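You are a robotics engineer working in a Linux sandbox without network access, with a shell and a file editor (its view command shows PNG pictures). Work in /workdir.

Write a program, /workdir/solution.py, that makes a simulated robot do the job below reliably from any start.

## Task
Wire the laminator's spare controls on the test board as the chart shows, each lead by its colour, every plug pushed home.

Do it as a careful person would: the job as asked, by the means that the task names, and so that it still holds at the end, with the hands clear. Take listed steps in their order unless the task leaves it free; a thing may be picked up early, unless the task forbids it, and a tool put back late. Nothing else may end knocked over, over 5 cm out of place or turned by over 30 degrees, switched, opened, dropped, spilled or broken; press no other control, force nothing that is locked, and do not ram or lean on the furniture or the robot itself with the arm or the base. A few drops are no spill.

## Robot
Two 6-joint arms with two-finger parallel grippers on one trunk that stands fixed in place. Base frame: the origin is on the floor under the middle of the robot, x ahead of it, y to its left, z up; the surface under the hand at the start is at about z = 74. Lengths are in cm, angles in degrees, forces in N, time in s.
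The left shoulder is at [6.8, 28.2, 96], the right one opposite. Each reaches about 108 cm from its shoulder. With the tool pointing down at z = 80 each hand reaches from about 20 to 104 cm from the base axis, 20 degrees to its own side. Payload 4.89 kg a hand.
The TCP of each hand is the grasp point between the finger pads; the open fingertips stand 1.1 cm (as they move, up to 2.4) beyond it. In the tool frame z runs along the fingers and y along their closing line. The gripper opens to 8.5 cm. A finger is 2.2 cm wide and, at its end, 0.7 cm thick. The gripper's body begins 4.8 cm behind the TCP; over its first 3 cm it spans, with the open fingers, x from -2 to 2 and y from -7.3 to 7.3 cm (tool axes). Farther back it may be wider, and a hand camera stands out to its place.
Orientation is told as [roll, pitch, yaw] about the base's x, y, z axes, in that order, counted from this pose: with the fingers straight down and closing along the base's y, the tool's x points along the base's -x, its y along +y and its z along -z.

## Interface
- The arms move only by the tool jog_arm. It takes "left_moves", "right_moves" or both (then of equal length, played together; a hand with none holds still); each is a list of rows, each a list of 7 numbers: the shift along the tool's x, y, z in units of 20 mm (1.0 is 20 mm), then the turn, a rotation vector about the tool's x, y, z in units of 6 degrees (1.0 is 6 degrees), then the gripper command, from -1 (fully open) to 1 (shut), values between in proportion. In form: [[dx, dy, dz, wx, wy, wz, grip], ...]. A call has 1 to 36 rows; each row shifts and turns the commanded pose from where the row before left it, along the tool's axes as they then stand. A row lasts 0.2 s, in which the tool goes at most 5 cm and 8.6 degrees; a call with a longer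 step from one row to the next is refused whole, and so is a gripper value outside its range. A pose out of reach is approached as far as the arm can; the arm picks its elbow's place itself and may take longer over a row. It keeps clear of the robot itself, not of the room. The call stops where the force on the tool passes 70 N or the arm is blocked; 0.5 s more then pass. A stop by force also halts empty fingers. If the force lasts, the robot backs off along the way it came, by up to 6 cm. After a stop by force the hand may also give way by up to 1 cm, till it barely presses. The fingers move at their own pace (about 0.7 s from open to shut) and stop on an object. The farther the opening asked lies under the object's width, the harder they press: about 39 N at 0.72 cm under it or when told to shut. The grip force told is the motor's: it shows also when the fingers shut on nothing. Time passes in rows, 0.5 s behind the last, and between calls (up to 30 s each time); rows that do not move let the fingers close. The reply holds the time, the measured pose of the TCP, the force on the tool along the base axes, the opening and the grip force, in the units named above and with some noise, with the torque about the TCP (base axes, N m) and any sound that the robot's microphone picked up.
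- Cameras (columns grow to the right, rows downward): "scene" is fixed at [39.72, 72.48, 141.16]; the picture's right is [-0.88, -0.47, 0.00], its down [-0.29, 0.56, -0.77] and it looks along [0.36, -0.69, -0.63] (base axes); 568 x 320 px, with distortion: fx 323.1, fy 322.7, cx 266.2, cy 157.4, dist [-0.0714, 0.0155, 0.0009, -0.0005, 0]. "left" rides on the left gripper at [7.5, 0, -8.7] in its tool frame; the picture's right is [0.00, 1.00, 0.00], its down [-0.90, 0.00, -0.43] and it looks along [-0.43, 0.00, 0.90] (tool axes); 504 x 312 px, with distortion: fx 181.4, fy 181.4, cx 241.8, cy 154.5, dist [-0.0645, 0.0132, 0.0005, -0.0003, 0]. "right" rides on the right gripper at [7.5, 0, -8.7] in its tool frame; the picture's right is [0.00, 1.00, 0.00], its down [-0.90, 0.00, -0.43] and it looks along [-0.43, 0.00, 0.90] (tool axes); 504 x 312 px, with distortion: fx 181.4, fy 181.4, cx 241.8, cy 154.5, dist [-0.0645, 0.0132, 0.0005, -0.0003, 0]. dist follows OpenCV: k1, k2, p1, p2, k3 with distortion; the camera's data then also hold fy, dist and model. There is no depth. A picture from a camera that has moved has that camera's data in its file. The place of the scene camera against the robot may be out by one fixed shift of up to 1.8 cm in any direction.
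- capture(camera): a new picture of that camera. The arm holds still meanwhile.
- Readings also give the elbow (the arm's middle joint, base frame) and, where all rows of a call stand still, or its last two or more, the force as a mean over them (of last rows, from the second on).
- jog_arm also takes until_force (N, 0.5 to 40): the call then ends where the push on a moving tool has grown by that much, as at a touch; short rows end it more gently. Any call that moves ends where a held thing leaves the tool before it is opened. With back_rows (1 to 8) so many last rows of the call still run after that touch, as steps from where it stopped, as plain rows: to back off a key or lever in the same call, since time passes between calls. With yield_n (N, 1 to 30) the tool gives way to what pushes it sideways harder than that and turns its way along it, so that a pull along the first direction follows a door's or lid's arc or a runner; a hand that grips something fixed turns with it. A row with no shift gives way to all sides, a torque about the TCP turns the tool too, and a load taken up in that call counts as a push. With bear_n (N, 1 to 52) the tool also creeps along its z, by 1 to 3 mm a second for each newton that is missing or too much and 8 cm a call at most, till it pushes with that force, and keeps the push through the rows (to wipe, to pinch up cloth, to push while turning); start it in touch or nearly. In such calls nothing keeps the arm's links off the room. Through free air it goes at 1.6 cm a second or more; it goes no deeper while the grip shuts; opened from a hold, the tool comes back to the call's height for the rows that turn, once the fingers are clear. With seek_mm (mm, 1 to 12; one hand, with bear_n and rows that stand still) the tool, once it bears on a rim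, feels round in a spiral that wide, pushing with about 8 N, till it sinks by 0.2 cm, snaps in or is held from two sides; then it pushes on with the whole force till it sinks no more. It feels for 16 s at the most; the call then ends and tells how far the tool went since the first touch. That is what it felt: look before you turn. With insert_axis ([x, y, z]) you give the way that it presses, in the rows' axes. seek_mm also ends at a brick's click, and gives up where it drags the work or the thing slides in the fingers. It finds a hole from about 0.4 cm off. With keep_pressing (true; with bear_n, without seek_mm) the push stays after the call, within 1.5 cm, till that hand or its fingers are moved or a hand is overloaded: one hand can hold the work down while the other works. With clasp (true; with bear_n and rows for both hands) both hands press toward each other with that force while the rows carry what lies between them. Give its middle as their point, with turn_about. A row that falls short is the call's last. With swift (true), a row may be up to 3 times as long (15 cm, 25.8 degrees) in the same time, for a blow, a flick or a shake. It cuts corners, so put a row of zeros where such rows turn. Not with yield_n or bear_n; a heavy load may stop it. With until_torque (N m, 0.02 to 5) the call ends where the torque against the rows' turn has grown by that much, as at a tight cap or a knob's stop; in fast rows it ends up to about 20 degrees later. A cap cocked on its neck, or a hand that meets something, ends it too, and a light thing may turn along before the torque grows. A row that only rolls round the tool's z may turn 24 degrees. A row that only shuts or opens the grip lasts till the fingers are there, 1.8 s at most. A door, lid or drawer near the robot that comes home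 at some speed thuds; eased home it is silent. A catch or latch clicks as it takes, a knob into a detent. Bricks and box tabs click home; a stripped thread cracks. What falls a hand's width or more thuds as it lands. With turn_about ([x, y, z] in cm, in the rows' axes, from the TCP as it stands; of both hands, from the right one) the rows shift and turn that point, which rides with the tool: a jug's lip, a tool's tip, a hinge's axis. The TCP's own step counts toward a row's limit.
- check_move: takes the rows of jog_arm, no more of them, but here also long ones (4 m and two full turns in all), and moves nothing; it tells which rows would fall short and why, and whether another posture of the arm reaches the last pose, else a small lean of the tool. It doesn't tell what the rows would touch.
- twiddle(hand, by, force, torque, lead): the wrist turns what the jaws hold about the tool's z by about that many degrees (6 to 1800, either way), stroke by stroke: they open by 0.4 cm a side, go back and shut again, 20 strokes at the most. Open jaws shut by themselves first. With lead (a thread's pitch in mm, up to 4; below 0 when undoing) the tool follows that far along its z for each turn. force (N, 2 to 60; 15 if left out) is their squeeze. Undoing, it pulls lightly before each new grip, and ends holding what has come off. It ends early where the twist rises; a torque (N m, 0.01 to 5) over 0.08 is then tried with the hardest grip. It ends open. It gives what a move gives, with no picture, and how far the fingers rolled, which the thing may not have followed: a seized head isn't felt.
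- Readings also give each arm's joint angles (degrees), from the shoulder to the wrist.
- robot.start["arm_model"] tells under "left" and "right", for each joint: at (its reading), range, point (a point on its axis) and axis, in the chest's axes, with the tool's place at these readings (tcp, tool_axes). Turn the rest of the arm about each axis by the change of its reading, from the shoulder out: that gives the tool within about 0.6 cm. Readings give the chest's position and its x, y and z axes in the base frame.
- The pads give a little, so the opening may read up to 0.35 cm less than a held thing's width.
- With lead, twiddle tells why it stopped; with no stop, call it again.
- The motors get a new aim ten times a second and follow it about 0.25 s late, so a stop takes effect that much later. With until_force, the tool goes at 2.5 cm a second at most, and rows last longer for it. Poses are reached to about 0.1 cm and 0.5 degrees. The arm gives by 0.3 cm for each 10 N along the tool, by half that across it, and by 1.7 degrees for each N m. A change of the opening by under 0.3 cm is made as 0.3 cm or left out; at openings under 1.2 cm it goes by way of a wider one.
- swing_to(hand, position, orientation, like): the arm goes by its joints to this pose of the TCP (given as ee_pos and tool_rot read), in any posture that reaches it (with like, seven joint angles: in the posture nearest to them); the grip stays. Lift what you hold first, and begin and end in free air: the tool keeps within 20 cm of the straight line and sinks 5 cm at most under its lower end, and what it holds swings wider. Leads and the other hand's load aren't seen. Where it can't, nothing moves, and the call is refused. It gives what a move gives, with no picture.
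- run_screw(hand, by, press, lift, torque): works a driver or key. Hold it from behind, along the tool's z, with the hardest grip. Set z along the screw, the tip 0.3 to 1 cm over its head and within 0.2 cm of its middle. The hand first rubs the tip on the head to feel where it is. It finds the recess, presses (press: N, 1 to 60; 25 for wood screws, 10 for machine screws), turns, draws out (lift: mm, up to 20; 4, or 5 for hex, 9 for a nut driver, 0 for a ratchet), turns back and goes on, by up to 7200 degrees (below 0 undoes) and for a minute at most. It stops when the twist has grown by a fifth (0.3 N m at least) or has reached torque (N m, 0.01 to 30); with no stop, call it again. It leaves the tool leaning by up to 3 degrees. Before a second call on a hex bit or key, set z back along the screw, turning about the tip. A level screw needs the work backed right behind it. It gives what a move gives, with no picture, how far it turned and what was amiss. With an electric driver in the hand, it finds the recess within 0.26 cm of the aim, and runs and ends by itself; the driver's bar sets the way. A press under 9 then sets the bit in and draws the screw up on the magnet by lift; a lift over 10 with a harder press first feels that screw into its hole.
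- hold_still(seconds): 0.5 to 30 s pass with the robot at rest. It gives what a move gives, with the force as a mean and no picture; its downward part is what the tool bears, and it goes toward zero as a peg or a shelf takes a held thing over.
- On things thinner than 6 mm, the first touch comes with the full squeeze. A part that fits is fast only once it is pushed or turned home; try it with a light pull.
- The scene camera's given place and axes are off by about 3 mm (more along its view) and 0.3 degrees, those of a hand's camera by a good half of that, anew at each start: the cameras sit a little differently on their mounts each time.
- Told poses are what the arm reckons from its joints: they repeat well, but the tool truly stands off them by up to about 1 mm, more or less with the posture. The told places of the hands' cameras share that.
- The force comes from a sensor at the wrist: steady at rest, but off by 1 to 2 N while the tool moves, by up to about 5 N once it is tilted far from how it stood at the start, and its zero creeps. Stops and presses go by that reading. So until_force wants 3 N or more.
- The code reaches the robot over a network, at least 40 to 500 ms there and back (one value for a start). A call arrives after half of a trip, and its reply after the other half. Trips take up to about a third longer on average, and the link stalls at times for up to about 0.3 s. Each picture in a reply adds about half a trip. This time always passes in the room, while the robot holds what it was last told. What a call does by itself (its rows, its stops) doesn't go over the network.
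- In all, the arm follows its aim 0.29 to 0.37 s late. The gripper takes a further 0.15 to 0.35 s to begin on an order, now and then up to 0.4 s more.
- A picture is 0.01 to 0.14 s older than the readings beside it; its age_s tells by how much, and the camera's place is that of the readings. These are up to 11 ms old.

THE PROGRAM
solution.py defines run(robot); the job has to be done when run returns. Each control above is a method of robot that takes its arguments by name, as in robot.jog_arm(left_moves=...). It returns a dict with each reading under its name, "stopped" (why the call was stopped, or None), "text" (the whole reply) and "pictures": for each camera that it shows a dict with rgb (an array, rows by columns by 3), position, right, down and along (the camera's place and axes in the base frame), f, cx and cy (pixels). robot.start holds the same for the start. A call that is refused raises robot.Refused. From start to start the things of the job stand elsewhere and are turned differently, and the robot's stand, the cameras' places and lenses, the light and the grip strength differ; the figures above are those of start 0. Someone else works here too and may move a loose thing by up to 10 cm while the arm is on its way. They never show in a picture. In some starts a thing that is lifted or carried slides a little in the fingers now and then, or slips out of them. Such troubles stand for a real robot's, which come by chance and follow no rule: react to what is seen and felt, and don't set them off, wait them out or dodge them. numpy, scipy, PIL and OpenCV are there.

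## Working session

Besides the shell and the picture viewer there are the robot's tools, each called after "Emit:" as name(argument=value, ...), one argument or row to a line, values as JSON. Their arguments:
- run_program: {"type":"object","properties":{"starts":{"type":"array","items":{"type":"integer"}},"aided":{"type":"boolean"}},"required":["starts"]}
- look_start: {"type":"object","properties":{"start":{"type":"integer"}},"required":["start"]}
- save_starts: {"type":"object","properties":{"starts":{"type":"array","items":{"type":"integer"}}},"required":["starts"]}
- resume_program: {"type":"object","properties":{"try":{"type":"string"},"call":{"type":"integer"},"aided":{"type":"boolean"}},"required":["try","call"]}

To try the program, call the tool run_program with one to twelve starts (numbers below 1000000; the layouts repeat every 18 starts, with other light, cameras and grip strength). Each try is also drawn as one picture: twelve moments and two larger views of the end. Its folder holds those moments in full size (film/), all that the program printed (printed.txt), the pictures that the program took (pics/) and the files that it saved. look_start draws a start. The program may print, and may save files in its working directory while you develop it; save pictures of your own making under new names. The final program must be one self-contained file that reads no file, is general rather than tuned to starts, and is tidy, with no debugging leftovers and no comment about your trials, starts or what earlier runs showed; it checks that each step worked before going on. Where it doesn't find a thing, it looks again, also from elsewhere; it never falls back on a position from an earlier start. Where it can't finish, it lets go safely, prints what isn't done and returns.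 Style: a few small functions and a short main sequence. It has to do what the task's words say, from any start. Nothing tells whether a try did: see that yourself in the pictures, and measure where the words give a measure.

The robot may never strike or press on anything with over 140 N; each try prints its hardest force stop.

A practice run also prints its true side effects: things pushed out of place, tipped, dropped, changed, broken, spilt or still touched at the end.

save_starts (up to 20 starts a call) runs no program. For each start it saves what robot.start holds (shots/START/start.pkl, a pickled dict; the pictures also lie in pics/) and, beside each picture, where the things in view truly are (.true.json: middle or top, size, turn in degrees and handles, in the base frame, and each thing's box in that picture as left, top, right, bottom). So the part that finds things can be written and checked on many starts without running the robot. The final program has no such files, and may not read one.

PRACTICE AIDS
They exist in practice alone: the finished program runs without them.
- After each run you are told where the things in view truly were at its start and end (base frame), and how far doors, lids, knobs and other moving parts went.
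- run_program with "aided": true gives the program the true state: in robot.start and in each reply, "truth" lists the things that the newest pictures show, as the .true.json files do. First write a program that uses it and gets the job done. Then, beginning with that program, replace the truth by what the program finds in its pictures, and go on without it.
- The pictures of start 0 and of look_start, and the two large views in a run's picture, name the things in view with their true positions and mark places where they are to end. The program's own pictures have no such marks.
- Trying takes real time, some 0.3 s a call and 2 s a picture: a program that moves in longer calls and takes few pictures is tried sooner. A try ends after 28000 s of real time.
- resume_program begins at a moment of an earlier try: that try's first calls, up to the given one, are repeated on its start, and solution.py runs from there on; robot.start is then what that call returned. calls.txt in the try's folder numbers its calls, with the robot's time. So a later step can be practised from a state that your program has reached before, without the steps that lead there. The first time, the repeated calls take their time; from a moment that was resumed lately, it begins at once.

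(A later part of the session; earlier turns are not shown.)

View /workdir/tmp/s0.png

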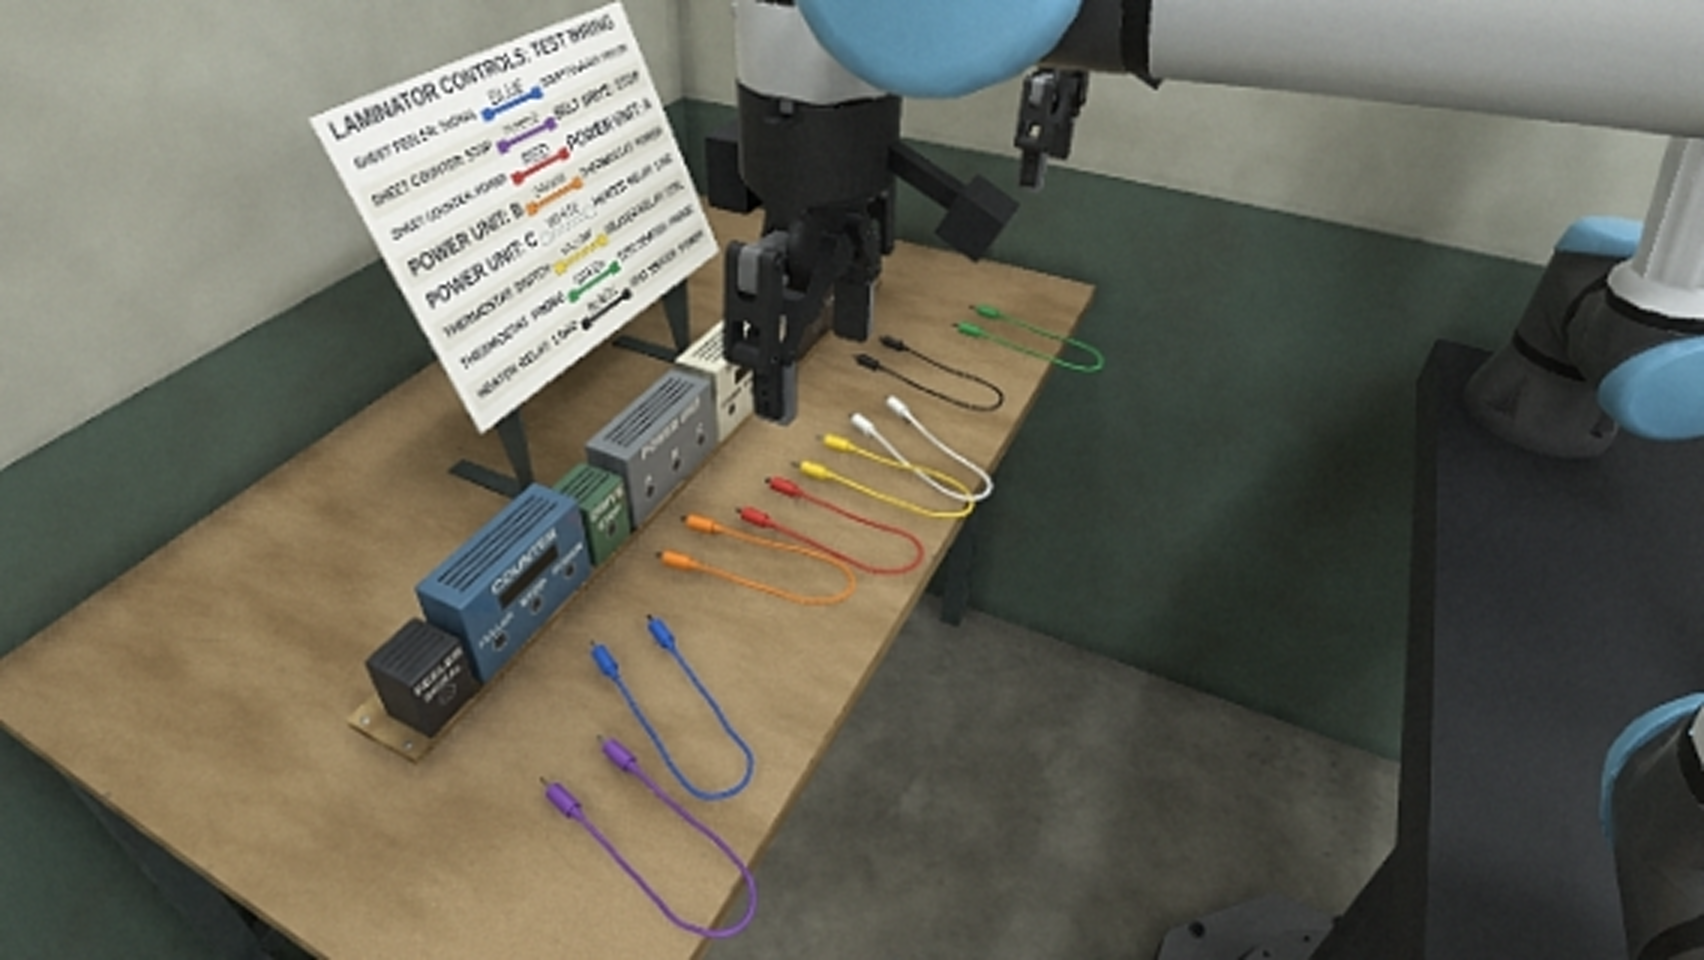

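View /workdir/tmp/scenes0.png

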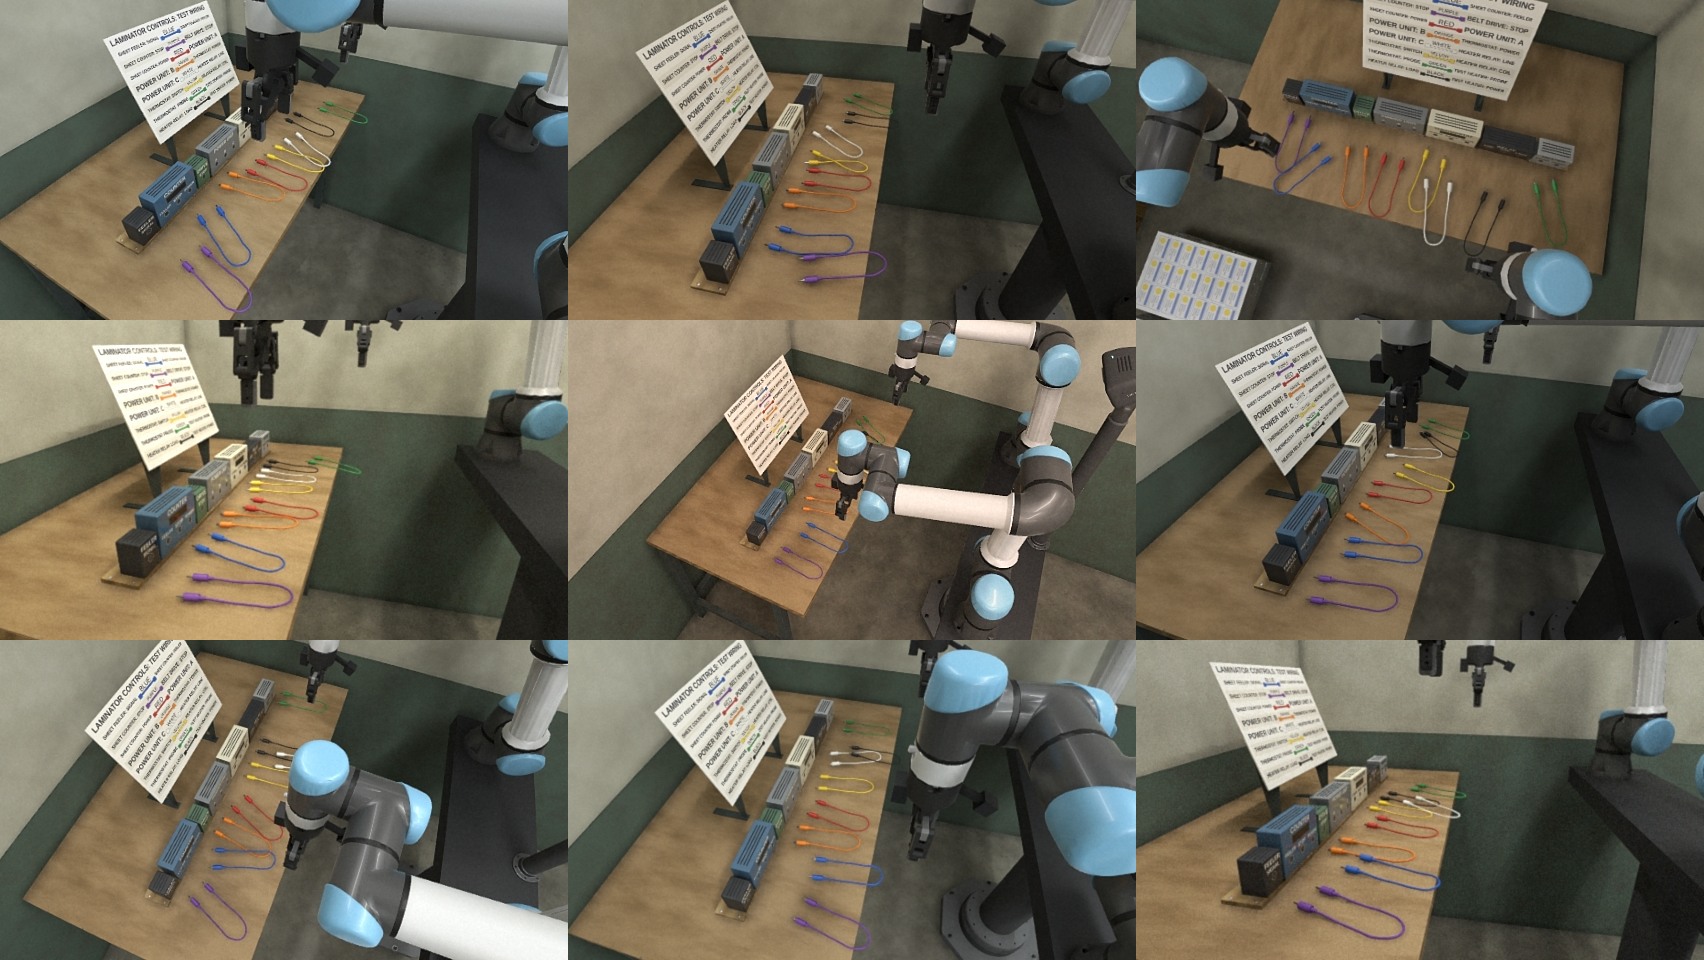

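View /workdir/tmp/scenes1.png

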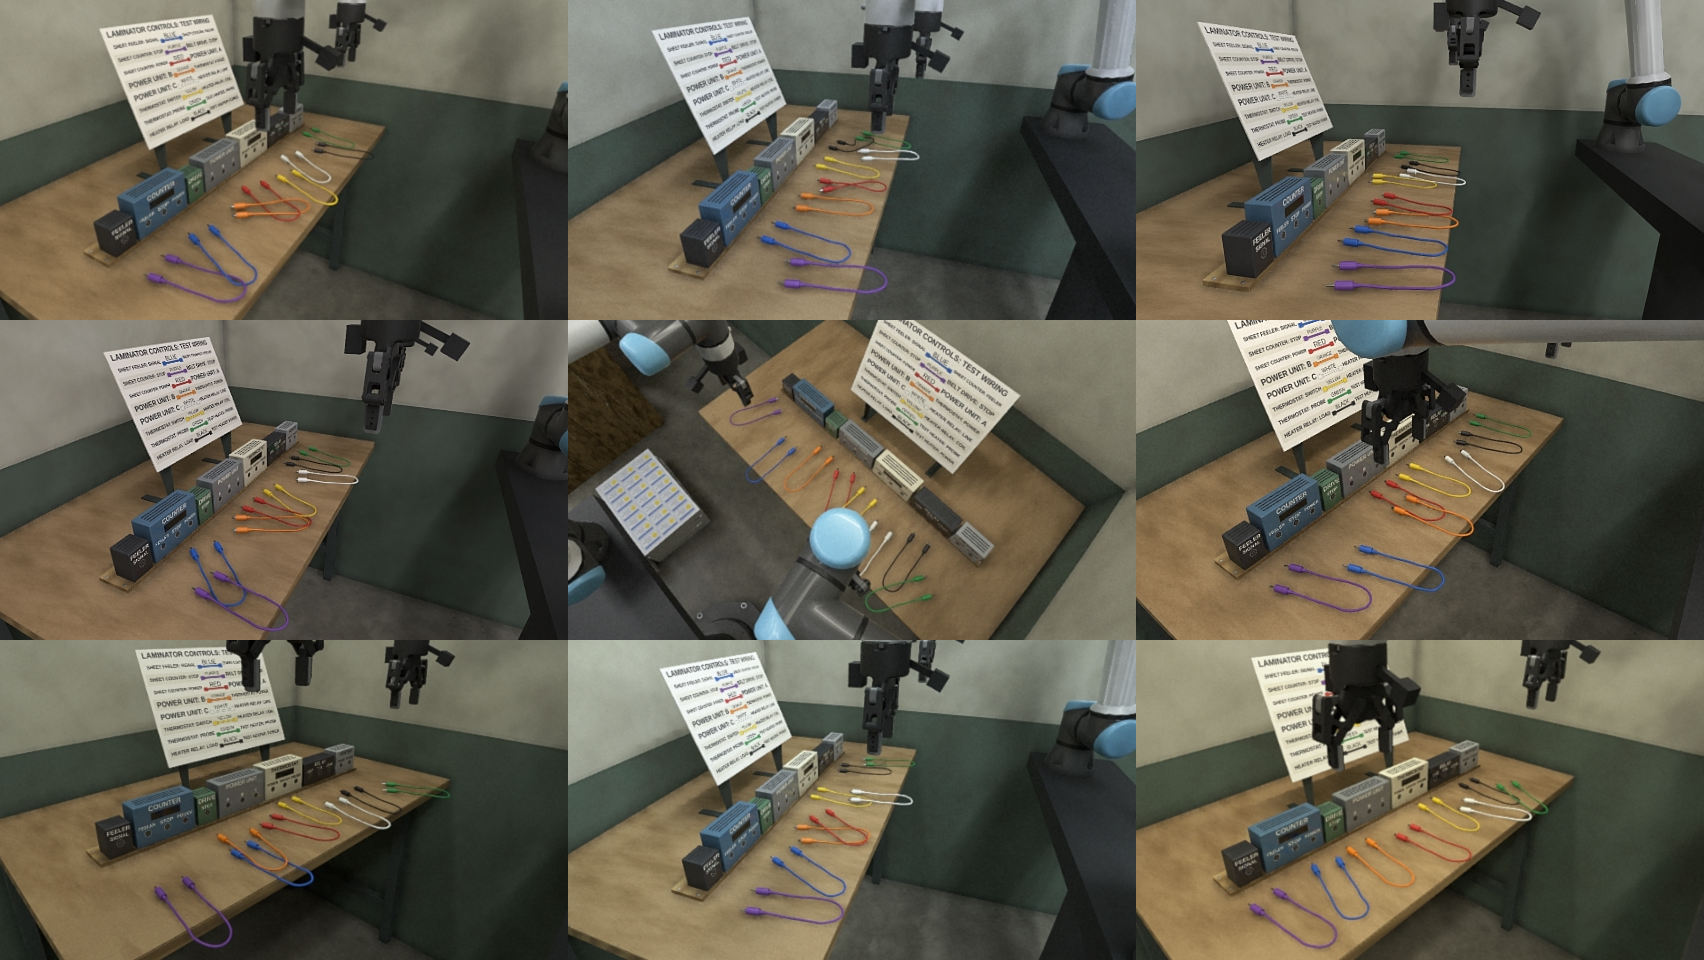

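```bash
cd /workdir; python3 -c "
import json,pickle
for i in range(18):
    d=pickle.load(open(f'shots/{i}/start.pkl','rb'))
    print('==',i,d['left_ee_pos'],d['left_tool_rot'],d['right_ee_pos'],d['right_tool_rot'],d['chest position'], [ (k,round(v['f']),v['rgb'].shape[:2]) for k,v in d['pictures'].items()])
    seen={}
    for c in ['scene','left','right']:
        t=json.load(open(f'shots/{i}/pics/000_{c}.true.json'))
        for th in t['things']:
            seen[(th['name'],tuple(th['centre']))]=th
    print('  ', '; '.join(f\"{k[0]} {k[1]} {v.get('yaw','')} {v.get('size',[''])[-1]}\" for k,v in seen.items() if 'lead' not in k[0]))
"
python3 -c "
import cv2,numpy as np
ims=[cv2.imread(f'/workdir/shots/{i}/pics/000_{c}.png') for i in range(6) for c in ['right','left']]
ims=[cv2.resize(i,(504,312)) for i in ims]
rows=[np.hstack(ims[4*j:4*j+4]) for j in range(3)]
cv2.imwrite('/workdir/tmp/hands.png',np.vstack(rows))
"
```

```text
== 0 [59.19, 31.49, 112.36] [0.0, 0.0, 0.0] [59.63, -16.07, 107.15] [0.1, 0.0, -0.1] [0.01, -0.0, 96.02] [('scene', 323, (320, 568)), ('right', 181, (312, 504)), ('left', 181, (312, 504))]
   blue plug (80.1, 30.6, 74.7) -118.0 5.1; blue plug (77.5, 25.7, 74.7) -118.0 5.1; purple plug (74.6, 43.5, 74.7) -104.0 5.1; purple plug (73.2, 38.0, 74.7) -104.0 5.1; red plug (77.6, 8.2, 74.7) -93.0 4.6; red plug (77.3, 2.6, 74.7) -93.0 4.6; orange plug (81.1, 17.3, 74.7) -82.0 4.6; orange plug (81.9, 11.7, 74.7) -82.0 4.6; white plug (74.7, -11.4, 74.7) -116.0 4.6; white plug (72.5, -16.5, 74.7) -120.0 4.6
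== 1 [51.6, 21.9, 111.13] [-0.1, 0.1, 0.0] [52.15, -20.51, 111.0] [0.1, -0.1, -0.1] [-0.01, 0.01, 95.98] [('scene', 344, (320, 568)), ('right', 181, (312, 504)), ('left', 181, (312, 504))]
   blue plug (81.0, 33.0, 74.7) -97.0 5.1; blue plug (80.3, 27.4, 74.7) -97.0 5.1; purple plug (70.8, 39.4, 74.7) -71.0 5.1; purple plug (72.6, 34.1, 74.7) -71.0 5.1; red plug (78.6, 10.3, 74.7) -87.0 4.6; red plug (78.9, 4.7, 74.7) -87.0 4.6; orange plug (81.4, 19.5, 74.7) -84.0 4.6; orange plug (82.0, 14.0, 74.7) -84.0 4.6; white plug (82.5, -13.5, 74.7) -124.0 4.6; white plug (79.1, -17.9, 74.7) -126.0 4.6
== 2 [63.35, 32.87, 111.22] [0.0, 0.0, 0.0] [51.72, -21.55, 108.62] [0.1, 0.0, -0.1] [0.01, 0.0, 96.01] [('scene', 375, (320, 568)), ('right', 181, (312, 504)), ('left', 181, (312, 504))]
   blue plug (75.3, 31.1, 74.7) -121.0 5.1; blue plug (72.3, 26.7, 74.7) -126.0 5.1; purple plug (82.3, 41.7, 74.7) -91.0 5.1; purple plug (82.2, 36.1, 74.7) -92.0 5.1; red plug (76.7, 10.1, 74.7) -93.0 4.6; red plug (76.5, 4.5, 74.7) -93.0 4.6; orange plug (76.4, 21.4, 74.7) -79.0 4.6; orange plug (77.5, 15.9, 74.7) -79.0 4.6; white plug (72.6, -4.0, 74.7) -77.0 4.6; white plug (73.3, -10.9, 74.7) -84.0 4.6
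== 3 [67.1, 38.54, 107.57] [0.0, 0.0, -0.1] [53.6, -16.36, 110.47] [0.1, -0.1, -0.1] [0.01, -0.01, 96.01] [('scene', 363, (320, 568)), ('right', 181, (312, 504)), ('left', 181, (312, 504))]
   blue plug (81.8, 31.4, 74.7) -102.0 5.1; blue plug (80.6, 25.9, 74.7) -102.0 5.1; purple plug (77.0, 46.2, 74.7) -81.0 5.1; purple plug (77.9, 40.7, 74.7) -81.0 5.1; red plug (77.9, 9.9, 74.7) -94.0 4.6; red plug (77.6, 4.3, 74.7) -94.0 4.6; orange plug (80.8, 19.9, 74.7) -77.0 4.6; orange plug (82.1, 14.5, 74.7) -77.0 4.6; white plug (82.2, -13.9, 74.7) -89.0 4.6; white plug (82.2, -19.5, 74.7) -89.0 4.6
== 4 [55.07, 35.46, 107.85] [0.0, 0.0, -0.1] [57.14, -17.83, 112.75] [0.0, -0.1, -0.1] [-0.01, -0.0, 96.02] [('scene', 426, (320, 568)), ('right', 181, (312, 504)), ('left', 181, (312, 504))]
   blue plug (74.4, 32.5, 74.7) -93.0 5.1; blue plug (74.1, 27.0, 74.7) -93.0 5.1; purple plug (77.7, 46.7, 74.7) -93.0 5.1; purple plug (77.4, 41.1, 74.7) -93.0 5.1; red plug (80.0, 7.3, 74.7) -81.0 4.6; red plug (80.8, 1.7, 74.7) -81.0 4.6; orange plug (79.2, 20.6, 74.7) -75.0 4.6; orange plug (80.7, 15.2, 74.7) -75.0 4.6; white plug (75.9, -12.5, 74.7) -110.0 4.6; white plug (74.7, -17.7, 74.7) -108.0 4.6
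== 5 [64.43, 30.25, 110.42] [0.0, 0.0, -0.1] [53.49, -16.67, 110.24] [0.1, 0.0, -0.1] [0.0, -0.02, 95.99] [('scene', 340, (320, 568)), ('right', 181, (312, 504)), ('left', 181, (312, 504))]
   blue plug (77.8, 32.0, 74.7) -81.0 5.1; blue plug (78.6, 27.3, 74.7) -82.0 5.1; purple plug (79.9, 45.6, 74.7) -82.0 5.1; purple plug (80.6, 40.1, 74.7) -82.0 5.1; red plug (79.8, 9.2, 74.7) -86.0 4.6; red plug (80.2, 3.6, 74.7) -86.0 4.6; orange plug (82.6, 19.8, 74.7) -112.0 4.6; orange plug (80.3, 14.6, 74.7) -112.0 4.6; white plug (81.1, -12.1, 74.7) -75.0 4.6; white plug (81.7, -17.7, 74.7) -80.0 4.6
== 6 [57.12, 26.36, 106.26] [0.0, 0.0, 0.0] [67.25, -21.73, 103.28] [0.0, 0.0, 0.0] [-0.01, 0.0, 96.0] [('scene', 322, (320, 568)), ('right', 181, (312, 504)), ('left', 181, (312, 504))]
   blue plug (78.8, 30.6, 74.7) -68.0 5.1; blue plug (80.4, 25.3, 74.7) -72.0 5.1; purple plug (80.5, 42.2, 74.7) -111.0 5.1; purple plug (78.5, 37.0, 74.7) -111.0 5.1; red plug (81.0, 10.6, 74.7) -114.0 4.6; red plug (78.7, 5.5, 74.7) -115.0 4.6; orange plug (82.5, 20.3, 74.7) -98.0 4.6; orange plug (81.8, 15.2, 74.7) -96.0 4.6; white plug (73.5, -10.6, 74.7) -75.0 4.6; white plug (74.9, -16.0, 74.7) -77.0 4.6
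== 7 [52.68, 34.34, 108.03] [0.0, 0.0, 0.0] [54.64, -12.52, 110.12] [0.0, -0.1, -0.2] [-0.0, -0.01, 96.0] [('scene', 315, (320, 568)), ('right', 181, (312, 504)), ('left', 181, (312, 504))]
   blue plug (72.9, 30.5, 74.7) -83.0 5.1; blue plug (73.6, 24.9, 74.7) -83.0 5.1; purple plug (73.6, 43.0, 74.7) -101.0 5.1; purple plug (72.6, 37.5, 74.7) -101.0 5.1; red plug (80.0, 10.3, 74.7) -98.0 4.6; red plug (78.9, 4.8, 74.7) -100.0 4.6; orange plug (80.4, 21.0, 74.7) -82.0 4.6; orange plug (81.3, 15.5, 74.7) -83.0 4.6; white plug (79.1, -14.6, 74.7) -69.0 4.6; white plug (80.9, -19.9, 74.7) -69.0 4.6
== 8 [60.57, 37.85, 112.5] [0.1, -0.1, 0.0] [53.78, -15.88, 105.12] [0.0, 0.0, -0.1] [0.01, 0.0, 96.0] [('scene', 361, (320, 568)), ('right', 181, (312, 504)), ('left', 181, (312, 504))]
   blue plug (76.5, 31.2, 74.7) -104.0 5.1; blue plug (75.2, 25.7, 74.7) -104.0 5.1; purple plug (80.0, 44.8, 74.7) -107.0 5.1; purple plug (78.3, 39.5, 74.7) -107.0 5.1; red plug (78.8, 7.9, 74.7) -104.0 4.6; red plug (77.4, 2.5, 74.7) -104.0 4.6; orange plug (82.2, 23.8, 74.7) -94.0 4.6; orange plug (81.9, 18.2, 74.7) -94.0 4.6; white plug (73.2, -12.0, 74.7) -123.0 4.6; white plug (70.1, -16.8, 74.7) -126.0 4.6
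== 9 [60.06, 28.44, 104.82] [0.0, 0.0, -0.1] [65.62, -22.34, 104.65] [0.0, 0.0, 0.0] [-0.01, 0.02, 96.0] [('scene', 368, (320, 568)), ('right', 181, (312, 504)), ('left', 181, (312, 504))]
   blue plug (78.3, 31.3, 74.7) -112.0 5.1; blue plug (76.4, 26.7, 74.7) -111.0 5.1; purple plug (77.0, 44.1, 74.7) -81.0 5.1; purple plug (77.9, 38.5, 74.7) -81.0 5.1; red plug (79.5, 8.7, 74.7) -117.0 4.6; red plug (76.7, 3.8, 74.7) -116.0 4.6; orange plug (74.2, 18.8, 74.7) -55.0 4.6; orange plug (76.8, 15.9, 74.7) -51.0 4.6; white plug (79.5, -13.1, 74.7) -119.0 4.6; white plug (76.8, -18.0, 74.7) -120.0 4.6
== 10 [58.59, 28.61, 102.64] [0.1, -0.2, -0.4] [54.75, -11.95, 102.84] [0.0, 0.0, -0.1] [0.0, 0.01, 96.0] [('scene', 348, (320, 568)), ('right', 181, (312, 504)), ('left', 181, (312, 504))]
   blue plug (80.6, 33.0, 74.7) -97.0 5.1; blue plug (79.9, 27.5, 74.7) -97.0 5.1; purple plug (71.0, 42.8, 74.7) -78.0 5.1; purple plug (72.1, 37.4, 74.7) -78.0 5.1; red plug (74.6, 9.9, 74.8) 132.0 4.6; red plug (76.6, 5.8, 74.7) 90.0 4.6; orange plug (77.8, 19.9, 74.7) -81.0 4.6; orange plug (78.7, 14.3, 74.7) -81.0 4.6; white plug (68.2, -11.5, 74.7) -69.0 4.6; white plug (70.3, -16.7, 74.7) -69.0 4.6
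== 11 [56.92, 31.23, 103.31] [0.0, 0.0, 0.0] [61.85, -21.86, 107.45] [0.0, 0.0, 0.0] [-0.0, 0.01, 96.01] [('scene', 369, (320, 568)), ('right', 181, (312, 504)), ('left', 181, (312, 504))]
   blue plug (77.0, 29.4, 74.7) -94.0 5.1; blue plug (76.6, 23.8, 74.7) -94.0 5.1; purple plug (73.8, 42.8, 74.7) -78.0 5.1; purple plug (75.0, 37.3, 74.7) -78.0 5.1; red plug (76.6, 8.8, 74.7) -106.0 4.6; red plug (75.2, 4.0, 74.7) -107.0 4.6; orange plug (74.9, 19.5, 74.7) -87.0 4.6; orange plug (74.5, 14.5, 74.7) -80.0 4.6; white plug (74.4, -12.8, 74.7) -103.0 4.6; white plug (73.1, -18.2, 74.7) -103.0 4.6
== 12 [47.66, 29.47, 109.96] [-0.1, 0.0, -0.1] [51.75, -21.55, 104.61] [0.1, 0.0, -0.1] [-0.01, 0.01, 96.02] [('scene', 353, (320, 568)), ('right', 181, (312, 504)), ('left', 181, (312, 504))]
   blue plug (82.4, 31.3, 74.7) -127.0 5.1; blue plug (79.0, 26.8, 74.7) -127.0 5.1; purple plug (74.0, 40.4, 74.7) -98.0 5.1; purple plug (73.3, 35.0, 74.7) -96.0 5.1; red plug (80.5, 9.7, 74.7) -94.0 4.6; red plug (79.9, 4.2, 74.7) -100.0 4.6; orange plug (77.3, 18.7, 74.7) -61.0 4.6; orange plug (80.2, 14.0, 74.7) -62.0 4.6; white plug (73.6, -12.9, 74.7) -71.0 4.6; white plug (75.4, -18.1, 74.7) -71.0 4.6
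== 13 [65.43, 31.84, 108.29] [0.0, 0.0, 0.0] [53.41, -16.98, 108.28] [0.0, 0.0, 0.0] [0.01, -0.0, 96.0] [('scene', 340, (320, 568)), ('right', 181, (312, 504)), ('left', 181, (312, 504))]
   blue plug (73.2, 29.8, 74.7) -89.0 5.1; blue plug (73.3, 24.3, 74.7) -89.0 5.1; purple plug (82.2, 44.8, 74.7) -114.0 5.1; purple plug (80.0, 39.6, 74.7) -114.0 5.1; red plug (77.8, 7.5, 74.7) -59.0 4.6; red plug (80.7, 2.8, 74.7) -58.0 4.6; orange plug (79.5, 18.5, 74.7) -88.0 4.6; orange plug (79.7, 12.9, 74.7) -88.0 4.6; white plug (74.0, -13.0, 74.7) -82.0 4.6; white plug (74.7, -18.6, 74.7) -82.0 4.6
== 14 [61.4, 26.96, 104.76] [0.0, 0.0, 0.0] [53.53, -16.71, 110.04] [0.1, -0.1, 0.0] [0.0, 0.01, 96.0] [('scene', 420, (320, 568)), ('right', 181, (312, 504)), ('left', 181, (312, 504))]
   blue plug (70.5, 30.6, 74.7) -72.0 5.1; blue plug (72.2, 25.3, 74.7) -72.0 5.1; purple plug (78.1, 42.9, 74.7) -71.0 5.1; purple plug (80.0, 37.6, 74.7) -71.0 5.1; red plug (82.1, 9.7, 74.7) -90.0 4.6; red plug (81.8, 4.1, 74.7) -89.0 4.6; orange plug (73.9, 11.1, 74.7) -84.0 4.6; orange plug (74.2, 5.9, 74.7) -86.0 4.6; white plug (76.0, -14.1, 74.7) -111.0 4.6; white plug (74.0, -19.3, 74.7) -111.0 4.6
== 15 [50.75, 32.64, 112.39] [0.0, 0.0, 0.0] [58.17, -17.08, 103.82] [0.0, 0.0, 0.0] [0.01, 0.0, 96.01] [('scene', 395, (320, 568)), ('right', 181, (312, 504)), ('left', 181, (312, 504))]
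   blue plug (71.5, 23.6, 74.7) -90.0 5.1; blue plug (72.0, 18.5, 74.7) -87.0 5.1; purple plug (70.4, 42.5, 74.7) -97.0 5.1; purple plug (69.8, 36.9, 74.7) -97.0 5.1; red plug (76.4, 9.5, 74.7) -71.0 4.6; red plug (78.2, 4.2, 74.7) -71.0 4.6; orange plug (78.8, 21.4, 74.7) -92.0 4.6; orange plug (75.9, 14.2, 74.7) -100.0 4.6; white plug (73.4, -11.2, 74.7) -97.0 4.6; white plug (72.6, -16.8, 74.7) -97.0 4.6
== 16 [55.97, 31.34, 106.61] [0.0, 0.0, 0.0] [54.45, -13.14, 110.87] [0.0, 0.0, 0.0] [0.01, -0.0, 96.0] [('scene', 352, (320, 568)), ('right', 181, (312, 504)), ('left', 181, (312, 504))]
   blue plug (78.7, 30.1, 74.7) -113.0 5.1; blue plug (76.5, 25.0, 74.7) -113.0 5.1; purple plug (76.0, 45.6, 74.7) -79.0 5.1; purple plug (77.0, 40.1, 74.7) -79.0 5.1; red plug (77.9, 10.2, 74.8) -124.0 4.6; red plug (75.1, 5.1, 74.7) -122.0 4.6; orange plug (75.6, 20.2, 74.7) -74.0 4.6; orange plug (79.2, 14.9, 74.7) -72.0 4.6; white plug (70.4, -4.7, 74.7) -76.0 4.6; white plug (71.7, -10.1, 74.7) -76.0 4.6
== 17 [60.94, 33.08, 107.46] [0.0, -0.1, 0.0] [54.8, -11.78, 108.52] [0.1, -0.1, -0.1] [0.01, -0.01, 96.01] [('scene', 404, (320, 568)), ('right', 181, (312, 504)), ('left', 181, (312, 504))]
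   blue plug (81.4, 29.8, 74.7) -109.0 5.1; blue plug (79.6, 24.5, 74.7) -109.0 5.1; purple plug (79.6, 45.0, 74.7) -82.0 5.1; purple plug (80.3, 39.5, 74.7) -82.0 5.1; red plug (76.1, 7.9, 74.7) -86.0 4.6; red plug (76.6, 2.3, 74.7) -86.0 4.6; orange plug (80.5, 20.0, 74.7) -97.0 4.6; orange plug (79.9, 14.5, 74.7) -97.0 4.6; white plug (72.5, -14.2, 74.7) -66.0 4.6; white plug (74.8, -19.3, 74.7) -66.0 4.6
```

View /workdir/tmp/hands.png

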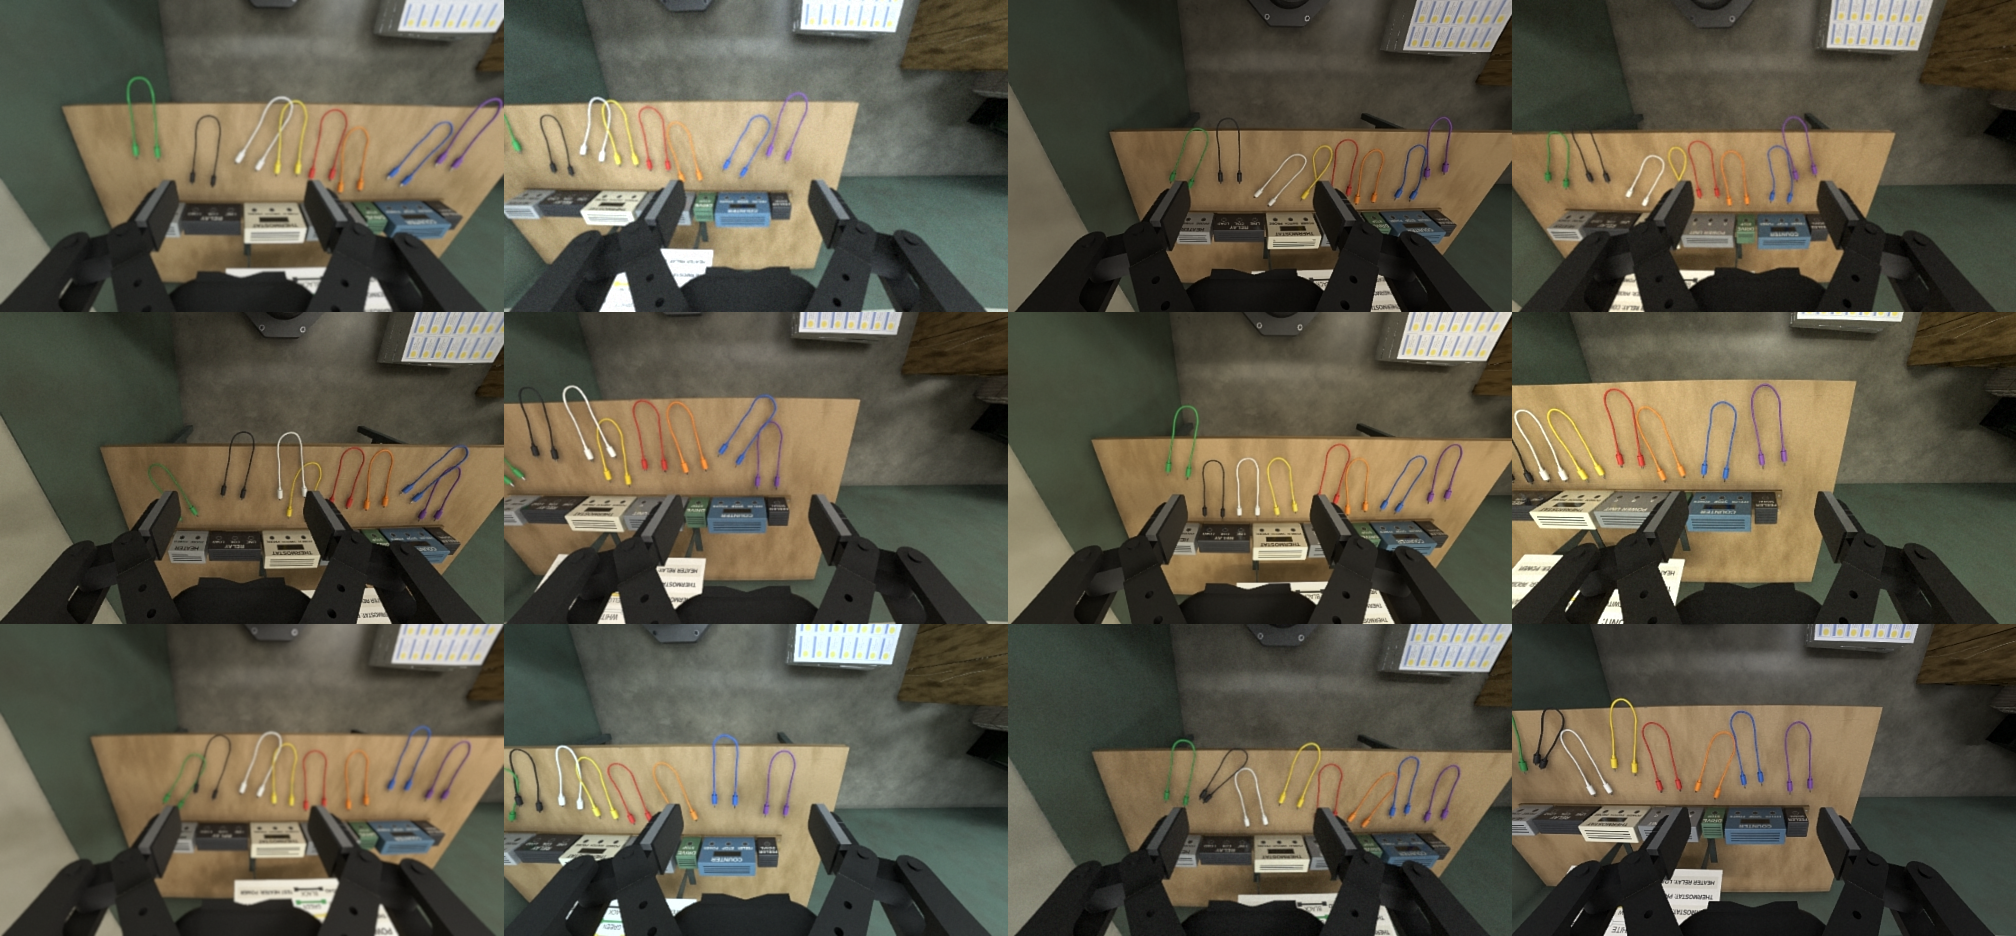

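```bash
cd /workdir; cat > base.py <<'EOF'
import numpy as np, cv2, pickle, time
from scipy.spatial.transform import Rotation as Rot
DOWN = np.diag([-1.0, 1.0, -1.0])
def tool_axes(tilt=0.0, yaw=0.0):
    return Rot.from_euler('xyz', [0, -tilt, yaw], degrees=True).as_matrix() @ DOWN
class Arm:
    def __init__(s, robot, side):
        s.robot, s.side, s.grip = robot, side, -1.0
        s.take(robot.start)
    def take(s, r):
        s.last = r
        s.pos = np.array(r[s.side + '_ee_pos'], float)
        s.R = Rot.from_euler('xyz', r[s.side + '_tool_rot'], degrees=True).as_matrix() @ DOWN
        return r
    def rows(s, pos, R, step=4.0, turn=7.0):
        rv = Rot.from_matrix(s.R.T @ R).as_rotvec()
        d = np.asarray(pos, float) - s.pos
        n = int(max(1, np.ceil(np.linalg.norm(d) / step), np.ceil(np.degrees(np.linalg.norm(rv)) / turn)))
        out = []
        for i in range(n):
            Ri = s.R @ Rot.from_rotvec(rv * i / n).as_matrix()
            out.append([*(Ri.T @ d / n / 2), *(np.degrees(rv) / n / 6), s.grip])
        return [[float(v) for v in r] for r in out]
    def go(s, pos, R=None, step=4.0, **kw):
        rows = s.rows(pos, s.R if R is None else R, step)
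        return s.take(s.robot.jog_arm(**{s.side + '_moves': rows}, **kw))
EOF
cat base.py > solution.py; cat >> solution.py <<'EOF'
def run(robot):
    log = []
    L, Rr = Arm(robot, 'left'), Arm(robot, 'right')
    def snap(a, tag):
        t=time.time()
        r = robot.capture(camera=a.side)
        print(tag, a.pos, r.keys(), list(r['pictures']), time.time()-t)
        print([ (t['name'], t['centre'], t.get('size')) for t in r.get('truth', [])] if isinstance(r.get('truth'), list) else r.get('truth'))
        log.append((tag, a.side, r))
    t=time.time()
    r = L.go([74, 32, 88], tool_axes(25))
    print(r['text'], list(r['pictures']), time.time()-t)
    for y in (32, 20, 8):
        L.go([76, y, 84], tool_axes(25)); snap(L, f'L{y}')
    L.go([70, 5, 100], tool_axes(40)); snap(L, 'chart')
    L.go([60, 35, 105], tool_axes(0))
    Rr.go([74, -5, 90], tool_axes(25))
    for y in (-4, -16, -28, -40):
        Rr.go([76, y, 84], tool_axes(25)); snap(Rr, f'R{y}')
    Rr.go([60, -35, 105], tool_axes(0))
    r = robot.capture(camera='scene'); log.append(('scene','scene',r))
    pickle.dump(log, open('log.pkl', 'wb'))
EOF
```

```text
(no output)
```

Emit:
run_program(
  starts=[0],
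  aided=true,
)

```text
start 0: the program ran to its end; ended at 25 s after 21 calls; force stops 0; side effects: none; picture: runs/002_start0/film.png
truly, at the start (base frame, cm): blue lead middle [69.6, 33.0, 74.3]; blue plug middle [80.1, 30.6, 74.7], turned -118.0 degrees; blue plug middle [77.5, 25.7, 74.7], turned -118.0 degrees; purple lead middle [64.0, 43.4, 74.3]; purple plug middle [74.6, 43.5, 74.7], turned -104.0 degrees; purple plug middle [73.2, 38.0, 74.7], turned -104.0 degrees; red lead middle [67.4, 5.9, 74.3]; red plug middle [77.6, 8.2, 74.7], turned -93.0 degrees; red plug middle [77.3, 2.6, 74.7], turned -93.0 degrees; orange lead middle [71.5, 13.1, 74.3]; orange plug middle [81.1, 17.3, 74.7], turned -82.0 degrees; orange plug middle [81.9, 11.7, 74.7], turned -82.0 degrees; white lead middle [64.6, -9.2, 74.4]; white plug middle [74.7, -11.4, 74.7], turned -116.0 degrees; white plug middle [72.5, -16.5, 74.7], turned -120.0 degrees; yellow lead middle [65.6, -4.0, 74.4]
truly, at the end (base frame, cm): blue lead middle [69.6, 33.0, 74.3]; blue plug middle [80.1, 30.6, 74.7], turned -118.0 degrees; blue plug middle [77.5, 25.7, 74.7], turned -118.0 degrees; purple lead middle [64.0, 43.4, 74.3]; purple plug middle [74.6, 43.5, 74.7], turned -104.0 degrees; purple plug middle [73.2, 38.0, 74.7], turned -104.0 degrees; red lead middle [67.4, 5.9, 74.3]; red plug middle [77.6, 8.2, 74.7], turned -93.0 degrees; red plug middle [77.3, 2.6, 74.7], turned -93.0 degrees; orange lead middle [71.5, 13.1, 74.3]; orange plug middle [81.1, 17.3, 74.7], turned -82.0 degrees; orange plug middle [81.9, 11.7, 74.7], turned -82.0 degrees; white lead middle [64.6, -9.2, 74.4]; white plug middle [74.7, -11.4, 74.7], turned -116.0 degrees; white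 plug middle [72.5, -16.5, 74.7], turned -120.0 degrees; yellow lead middle [65.6, -4.0, 74.4]
[1.4, 1.4, 5.1]), ('blue plug', [77.5, 25.7, 74.7], [1.4, 1.4, 5.1]), ('purple lead', [64.0, 43.4, 74.3], None), ('purple plug', [74.6, 43.5, 74.7], [1.4, 1.4, 5.1]), ('purple plug', [73.2, 38.0, 74.7], [1.4, 1.4, 5.1]), ('red lead', [67.4, 5.9, 74.3], None), ('red plug', [77.6, 8.2, 74.7], [1.4, 1.4, 4.6]), ('red plug', [77.3, 2.6, 74.7], [1.4, 1.4, 4.6]), ('orange lead', [71.5, 13.1, 74.3], None), ('orange plug', [81.1, 17.3, 74.7], [1.4, 1.4, 4.6]), ('orange plug', [81.9, 11.7, 74.7], [1.4, 1.4, 4.6]), ('white lead', [64.6, -9.2, 74.4], None), ('white plug', [74.7, -11.4, 74.7], [1.4, 1.4, 4.6]), ('white plug', [72.5, -16.5, 74.7], [1.4, 1.4, 4.6]), ('yellow lead', [65.6, -4.0, 74.4], None)]
R-28 [ 75.99 -28.03  84.03] dict_keys(['stopped', 'text', 'taken', 'truth', 'pictures']) ['right'] 0.5475804805755615
[('blue lead', [69.6, 33.0, 74.3], None), ('blue plug', [80.1, 30.6, 74.7], [1.4, 1.4, 5.1]), ('blue plug', [77.5, 25.7, 74.7], [1.4, 1.4, 5.1]), ('purple lead', [64.0, 43.4, 74.3], None), ('purple plug', [74.6, 43.5, 74.7], [1.4, 1.4, 5.1]), ('purple plug', [73.2, 38.0, 74.7], [1.4, 1.4, 5.1]), ('red lead', [67.4, 5.9, 74.3], None), ('red plug', [77.6, 8.2, 74.7], [1.4, 1.4, 4.6]), ('red plug', [77.3, 2.6, 74.7], [1.4, 1.4, 4.6]), ('orange lead', [71.5, 13.1, 74.3], None), ('orange plug', [81.1, 17.3, 74.7], [1.4, 1.4, 4.6]), ('orange plug', [81.9, 11.7, 74.7], [1.4, 1.4, 4.6]), ('white lead', [64.6, -9.2, 74.4], None), ('white plug', [74.7, -11.4, 74.7], [1.4, 1.4, 4.6]), ('white plug', [72.5, -16.5, 74.7], [1.4, 1.4, 4.6]), ('yellow lead', [65.6, -4.0, 74.4], None)]
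R-40 [ 75.99 -39.97  84.03] dict_keys(['stopped', 'text', 'taken', 'truth', 'pictures']) ['right'] 0.7723476886749268
[('blue lead', [69.6, 33.0, 74.3], None), ('blue plug', [80.1, 30.6, 74.7], [1.4, 1.4, 5.1]), ('blue plug', [77.5, 25.7, 74.7], [1.4, 1.4, 5.1]), ('purple lead', [64.0, 43.4, 74.3], None), ('purple plug', [74.6, 43.5, 74.7], [1.4, 1.4, 5.1]), ('purple plug', [73.2, 38.0, 74.7], [1.4, 1.4, 5.1]), ('red lead', [67.4, 5.9, 74.3], None), ('red plug', [77.6, 8.2, 74.7], [1.4, 1.4, 4.6]), ('red plug', [77.3, 2.6, 74.7], [1.4, 1.4, 4.6]), ('orange lead', [71.5, 13.1, 74.3], None), ('orange plug', [81.1, 17.3, 74.7], [1.4, 1.4, 4.6]), ('orange plug', [81.9, 11.7, 74.7], [1.4, 1.4, 4.6]), ('white lead', [64.6, -9.2, 74.4], None), ('white plug', [74.7, -11.4, 74.7], [1.4, 1.4, 4.6]), ('white plug', [72.5, -16.5, 74.7], [1.4, 1.4, 4.6]), ('yellow lead', [65.6, -4.0, 74.4], None)]
```

```bash
cd /workdir; ls -R runs/002_start0; cat runs/002_start0/calls.txt; cut -c1-400 runs/002_start0/printed.txt | head -40
```

```text
runs/002_start0:
calls.txt
film
film.png
log.pkl
pics
printed.txt
solution.py

runs/002_start0/film:
00_0s.png
01_5s.png
02_5s.png
03_10s.png
04_10s.png
05_16s.png
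06_16s.png
07_22s.png
08_22s.png
09_24s.png
10_24s.png
11_25s.png

runs/002_start0/pics:
000_left.json
000_left.png
000_right.json
000_right.png
000_scene.json
000_scene.png
003_left.json
003_left.png
005_left.json
005_left.png
008_left.json
008_left.png
011_left.json
011_left.png
016_right.json
016_right.png
018_right.json
018_right.png
020_right.json
020_right.png
023_right.json
023_right.png
025_scene.json
025_scene.png
1 2.3 s jog_arm
2 3.4 s jog_arm
3 3.6 s capture
4 5.0 s jog_arm
5 5.1 s capture
6 7.4 s jog_arm
7 7.5 s capture
8 10.2 s jog_arm
9 10.4 s capture
10 13.8 s jog_arm
11 16.0 s jog_arm
12 17.1 s jog_arm
13 17.3 s capture
14 18.7 s jog_arm
15 18.9 s capture
16 20.3 s jog_arm
17 20.4 s capture
18 22.0 s jog_arm
19 22.1 s capture
20 24.3 s jog_arm
21 24.4 s capture
clock: 2.3
left_ee_pos: [73.96, 31.97, 88.03]
left_tool_rot: [0.1, -24.7, -0.1]
left_force: [-0.3, -0.8, 0.7]
left_torque: [0.15, 0.02, 0.08]
left_grip_width: 8.51
left_gripper_force: 0.0
left_joint angles: [-3.3, 28.4, 0.0, 106.3, 159.4, 88.7, -3.1]
left_elbow: [26.19, 42.5, 133.4]
right_ee_pos: [59.62, -16.07, 107.16]
right_tool_rot: [0.1, 0.0, -0.1]
right_force: [-0.5, 0.1, -0.2]
right_torque: [-0.03, -0.08, 0.03]
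right_grip_width: 8.51
right_gripper_force: 0.1
right_joint angles: [12.8, 12.6, 0.0, 86.3, 99.0, 89.9, 12.8]
right_elbow: [14.9, -39.3, 137.51]
left joints allow a turn about the tool's z of: [170.0, -170.0]
chest position: [0.01, -0.01, 96.02]
chest axes: [[1.0, -0.0001, 0.0], [0.0001, 1.0, 0.0001], [0.0, -0.0001, 1.0]] [] 2.2038254737854004
L32 [76.07 31.99 83.93] dict_keys(['stopped', 'text', 'taken', 'truth', 'pictures']) ['left'] 0.6514604091644287
[('blue lead', [69.6, 33.0, 74.3], None), ('blue plug', [80.1, 30.6, 74.7], [1.4, 1.4, 5.1]), ('blue plug', [77.5, 25.7, 74.7], [1.4, 1.4, 5.1]), ('purple lead', [64.0, 43.4, 74.3], None), ('purple plug', [74.6, 43.5, 74.7], [1.4, 1.4, 5.1]), ('purple plug', [73.2, 38.0, 74.7], [1.4, 1.4, 5.1]), ('red lead', [67.4, 5.9, 74.3], None), ('red plug', [77.6, 8.2, 74.7], [1.4, 1.4, 4.6]), ('red plug', [
L20 [76.   19.95 83.99] dict_keys(['stopped', 'text', 'taken', 'truth', 'pictures']) ['left'] 0.6600282192230225
[('blue lead', [69.6, 33.0, 74.3], None), ('blue plug', [80.1, 30.6, 74.7], [1.4, 1.4, 5.1]), ('blue plug', [77.5, 25.7, 74.7], [1.4, 1.4, 5.1]), ('purple lead', [64.0, 43.4, 74.3], None), ('purple plug', [74.6, 43.5, 74.7], [1.4, 1.4, 5.1]), ('purple plug', [73.2, 38.0, 74.7], [1.4, 1.4, 5.1]), ('red lead', [67.4, 5.9, 74.3], None), ('red plug', [77.6, 8.2, 74.7], [1.4, 1.4, 4.6]), ('red plug', [
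L8 [76.03  8.14 84.06] dict_keys(['stopped', 'text', 'taken', 'truth', 'pictures']) ['left'] 0.5772936344146729
[('blue lead', [69.6, 33.0, 74.3], None), ('blue plug', [80.1, 30.6, 74.7], [1.4, 1.4, 5.1]), ('blue plug', [77.5, 25.7, 74.7], [1.4, 1.4, 5.1]), ('purple lead', [64.0, 43.4, 74.3], None), ('purple plug', [74.6, 43.5, 74.7], [1.4, 1.4, 5.1]), ('purple plug', [73.2, 38.0, 74.7], [1.4, 1.4, 5.1]), ('red lead', [67.4, 5.9, 74.3], None), ('red plug', [77.6, 8.2, 74.7], [1.4, 1.4, 4.6]), ('red plug', [
chart [69.93  4.93 99.94] dict_keys(['stopped', 'text', 'taken', 'truth', 'pictures']) ['left'] 0.6730105876922607
[('blue lead', [69.6, 33.0, 74.3], None), ('blue plug', [80.1, 30.6, 74.7], [1.4, 1.4, 5.1]), ('blue plug', [77.5, 25.7, 74.7], [1.4, 1.4, 5.1]), ('purple lead', [64.0, 43.4, 74.3], None), ('purple plug', [74.6, 43.5, 74.7], [1.4, 1.4, 5.1]), ('purple plug', [73.2, 38.0, 74.7], [1.4, 1.4, 5.1]), ('red lead', [67.4, 5.9, 74.3], None), ('red plug', [77.6, 8.2, 74.7], [1.4, 1.4, 4.6]), ('red plug', [
R-4 [76.02 -4.01 84.04] dict_keys(['stopped', 'text', 'taken', 'truth', 'pictures']) ['right'] 0.48018455505371094
[('blue lead', [69.6, 33.0, 74.3], None), ('blue plug', [80.1, 30.6, 74.7], [1.4, 1.4, 5.1]), ('blue plug', [77.5, 25.7, 74.7], [1.4, 1.4, 5.1]), ('purple lead', [64.0, 43.4, 74.3], None), ('purple plug', [74.6, 43.5, 74.7], [1.4, 1.4, 5.1]), ('purple plug', [73.2, 38.0, 74.7], [1.4, 1.4, 5.1]), ('red lead', [67.4, 5.9, 74.3], None), ('red plug', [77.6, 8.2, 74.7], [1.4, 1.4, 4.6]), ('red plug', [
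R-16 [ 75.97 -16.06  83.97] dict_keys(['stopped', 'text', 'taken', 'truth', 'pictures']) ['right'] 0.49599289894104004
[('blue lead', [69.6, 33.0, 74.3], None), ('blue plug', [80.1, 30.6, 74.7], [1.4, 1.4, 5.1]), ('blue plug', [77.5, 25.7, 74.7], [1.4, 1.4, 5.1]), ('purple lead', [64.0, 43.4, 74.3], None), ('purple plug', [74.6, 43.5, 74.7], [1.4, 1.4, 5.1]), ('purple plug', [73.2, 38.0, 74.7], [1.4, 1.4, 5.1]), ('red lead', [67.4, 5.9, 74.3], None), ('red plug', [77.6, 8.2, 74.7], [1.4, 1.4, 4.6]), ('red plug', [
R-28 [ 75.99 -28.03  84.03] dict_keys(['stopped', 'text', 'taken', 'truth', 'pictures']) ['right'] 0.5475804805755615
[('blue lead', [69.6, 33.0, 74.3], None), ('blue plug', [80.1, 30.6, 74.7], [1.4, 1.4, 5.1]), ('blue plug', [77.5, 25.7, 74.7], [1.4, 1.4, 5.1]), ('purple lead', [64.0, 43.4, 74.3], None), ('purple plug', [74.6, 43.5, 74.7], [1.4, 1.4, 5.1]), ('purple plug', [73.2, 38.0, 74.7], [1.4, 1.4, 5.1]), ('red lead', [67.4, 5.9, 74.3], None), ('red plug', [77.6, 8.2, 74.7], [1.4, 1.4, 4.6]), ('red plug', [
R-40 [ 75.99 -39.97  84.03] dict_keys(['stopped', 'text', 'taken', 'truth', 'pictures']) ['right'] 0.7723476886749268
[('blue lead', [69.6, 33.0, 74.3], None), ('blue plug', [80.1, 30.6, 74.7], [1.4, 1.4, 5.1]), ('blue plug', [77.5, 25.7, 74.7], [1.4, 1.4, 5.1]), ('purple lead', [64.0, 43.4, 74.3], None), ('purple plug', [74.6, 43.5, 74.7], [1.4, 1.4, 5.1]), ('purple plug', [73.2, 38.0, 74.7], [1.4, 1.4, 5.1]), ('red lead', [67.4, 5.9, 74.3], None), ('red plug', [77.6, 8.2, 74.7], [1.4, 1.4, 4.6]), ('red plug', [
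```

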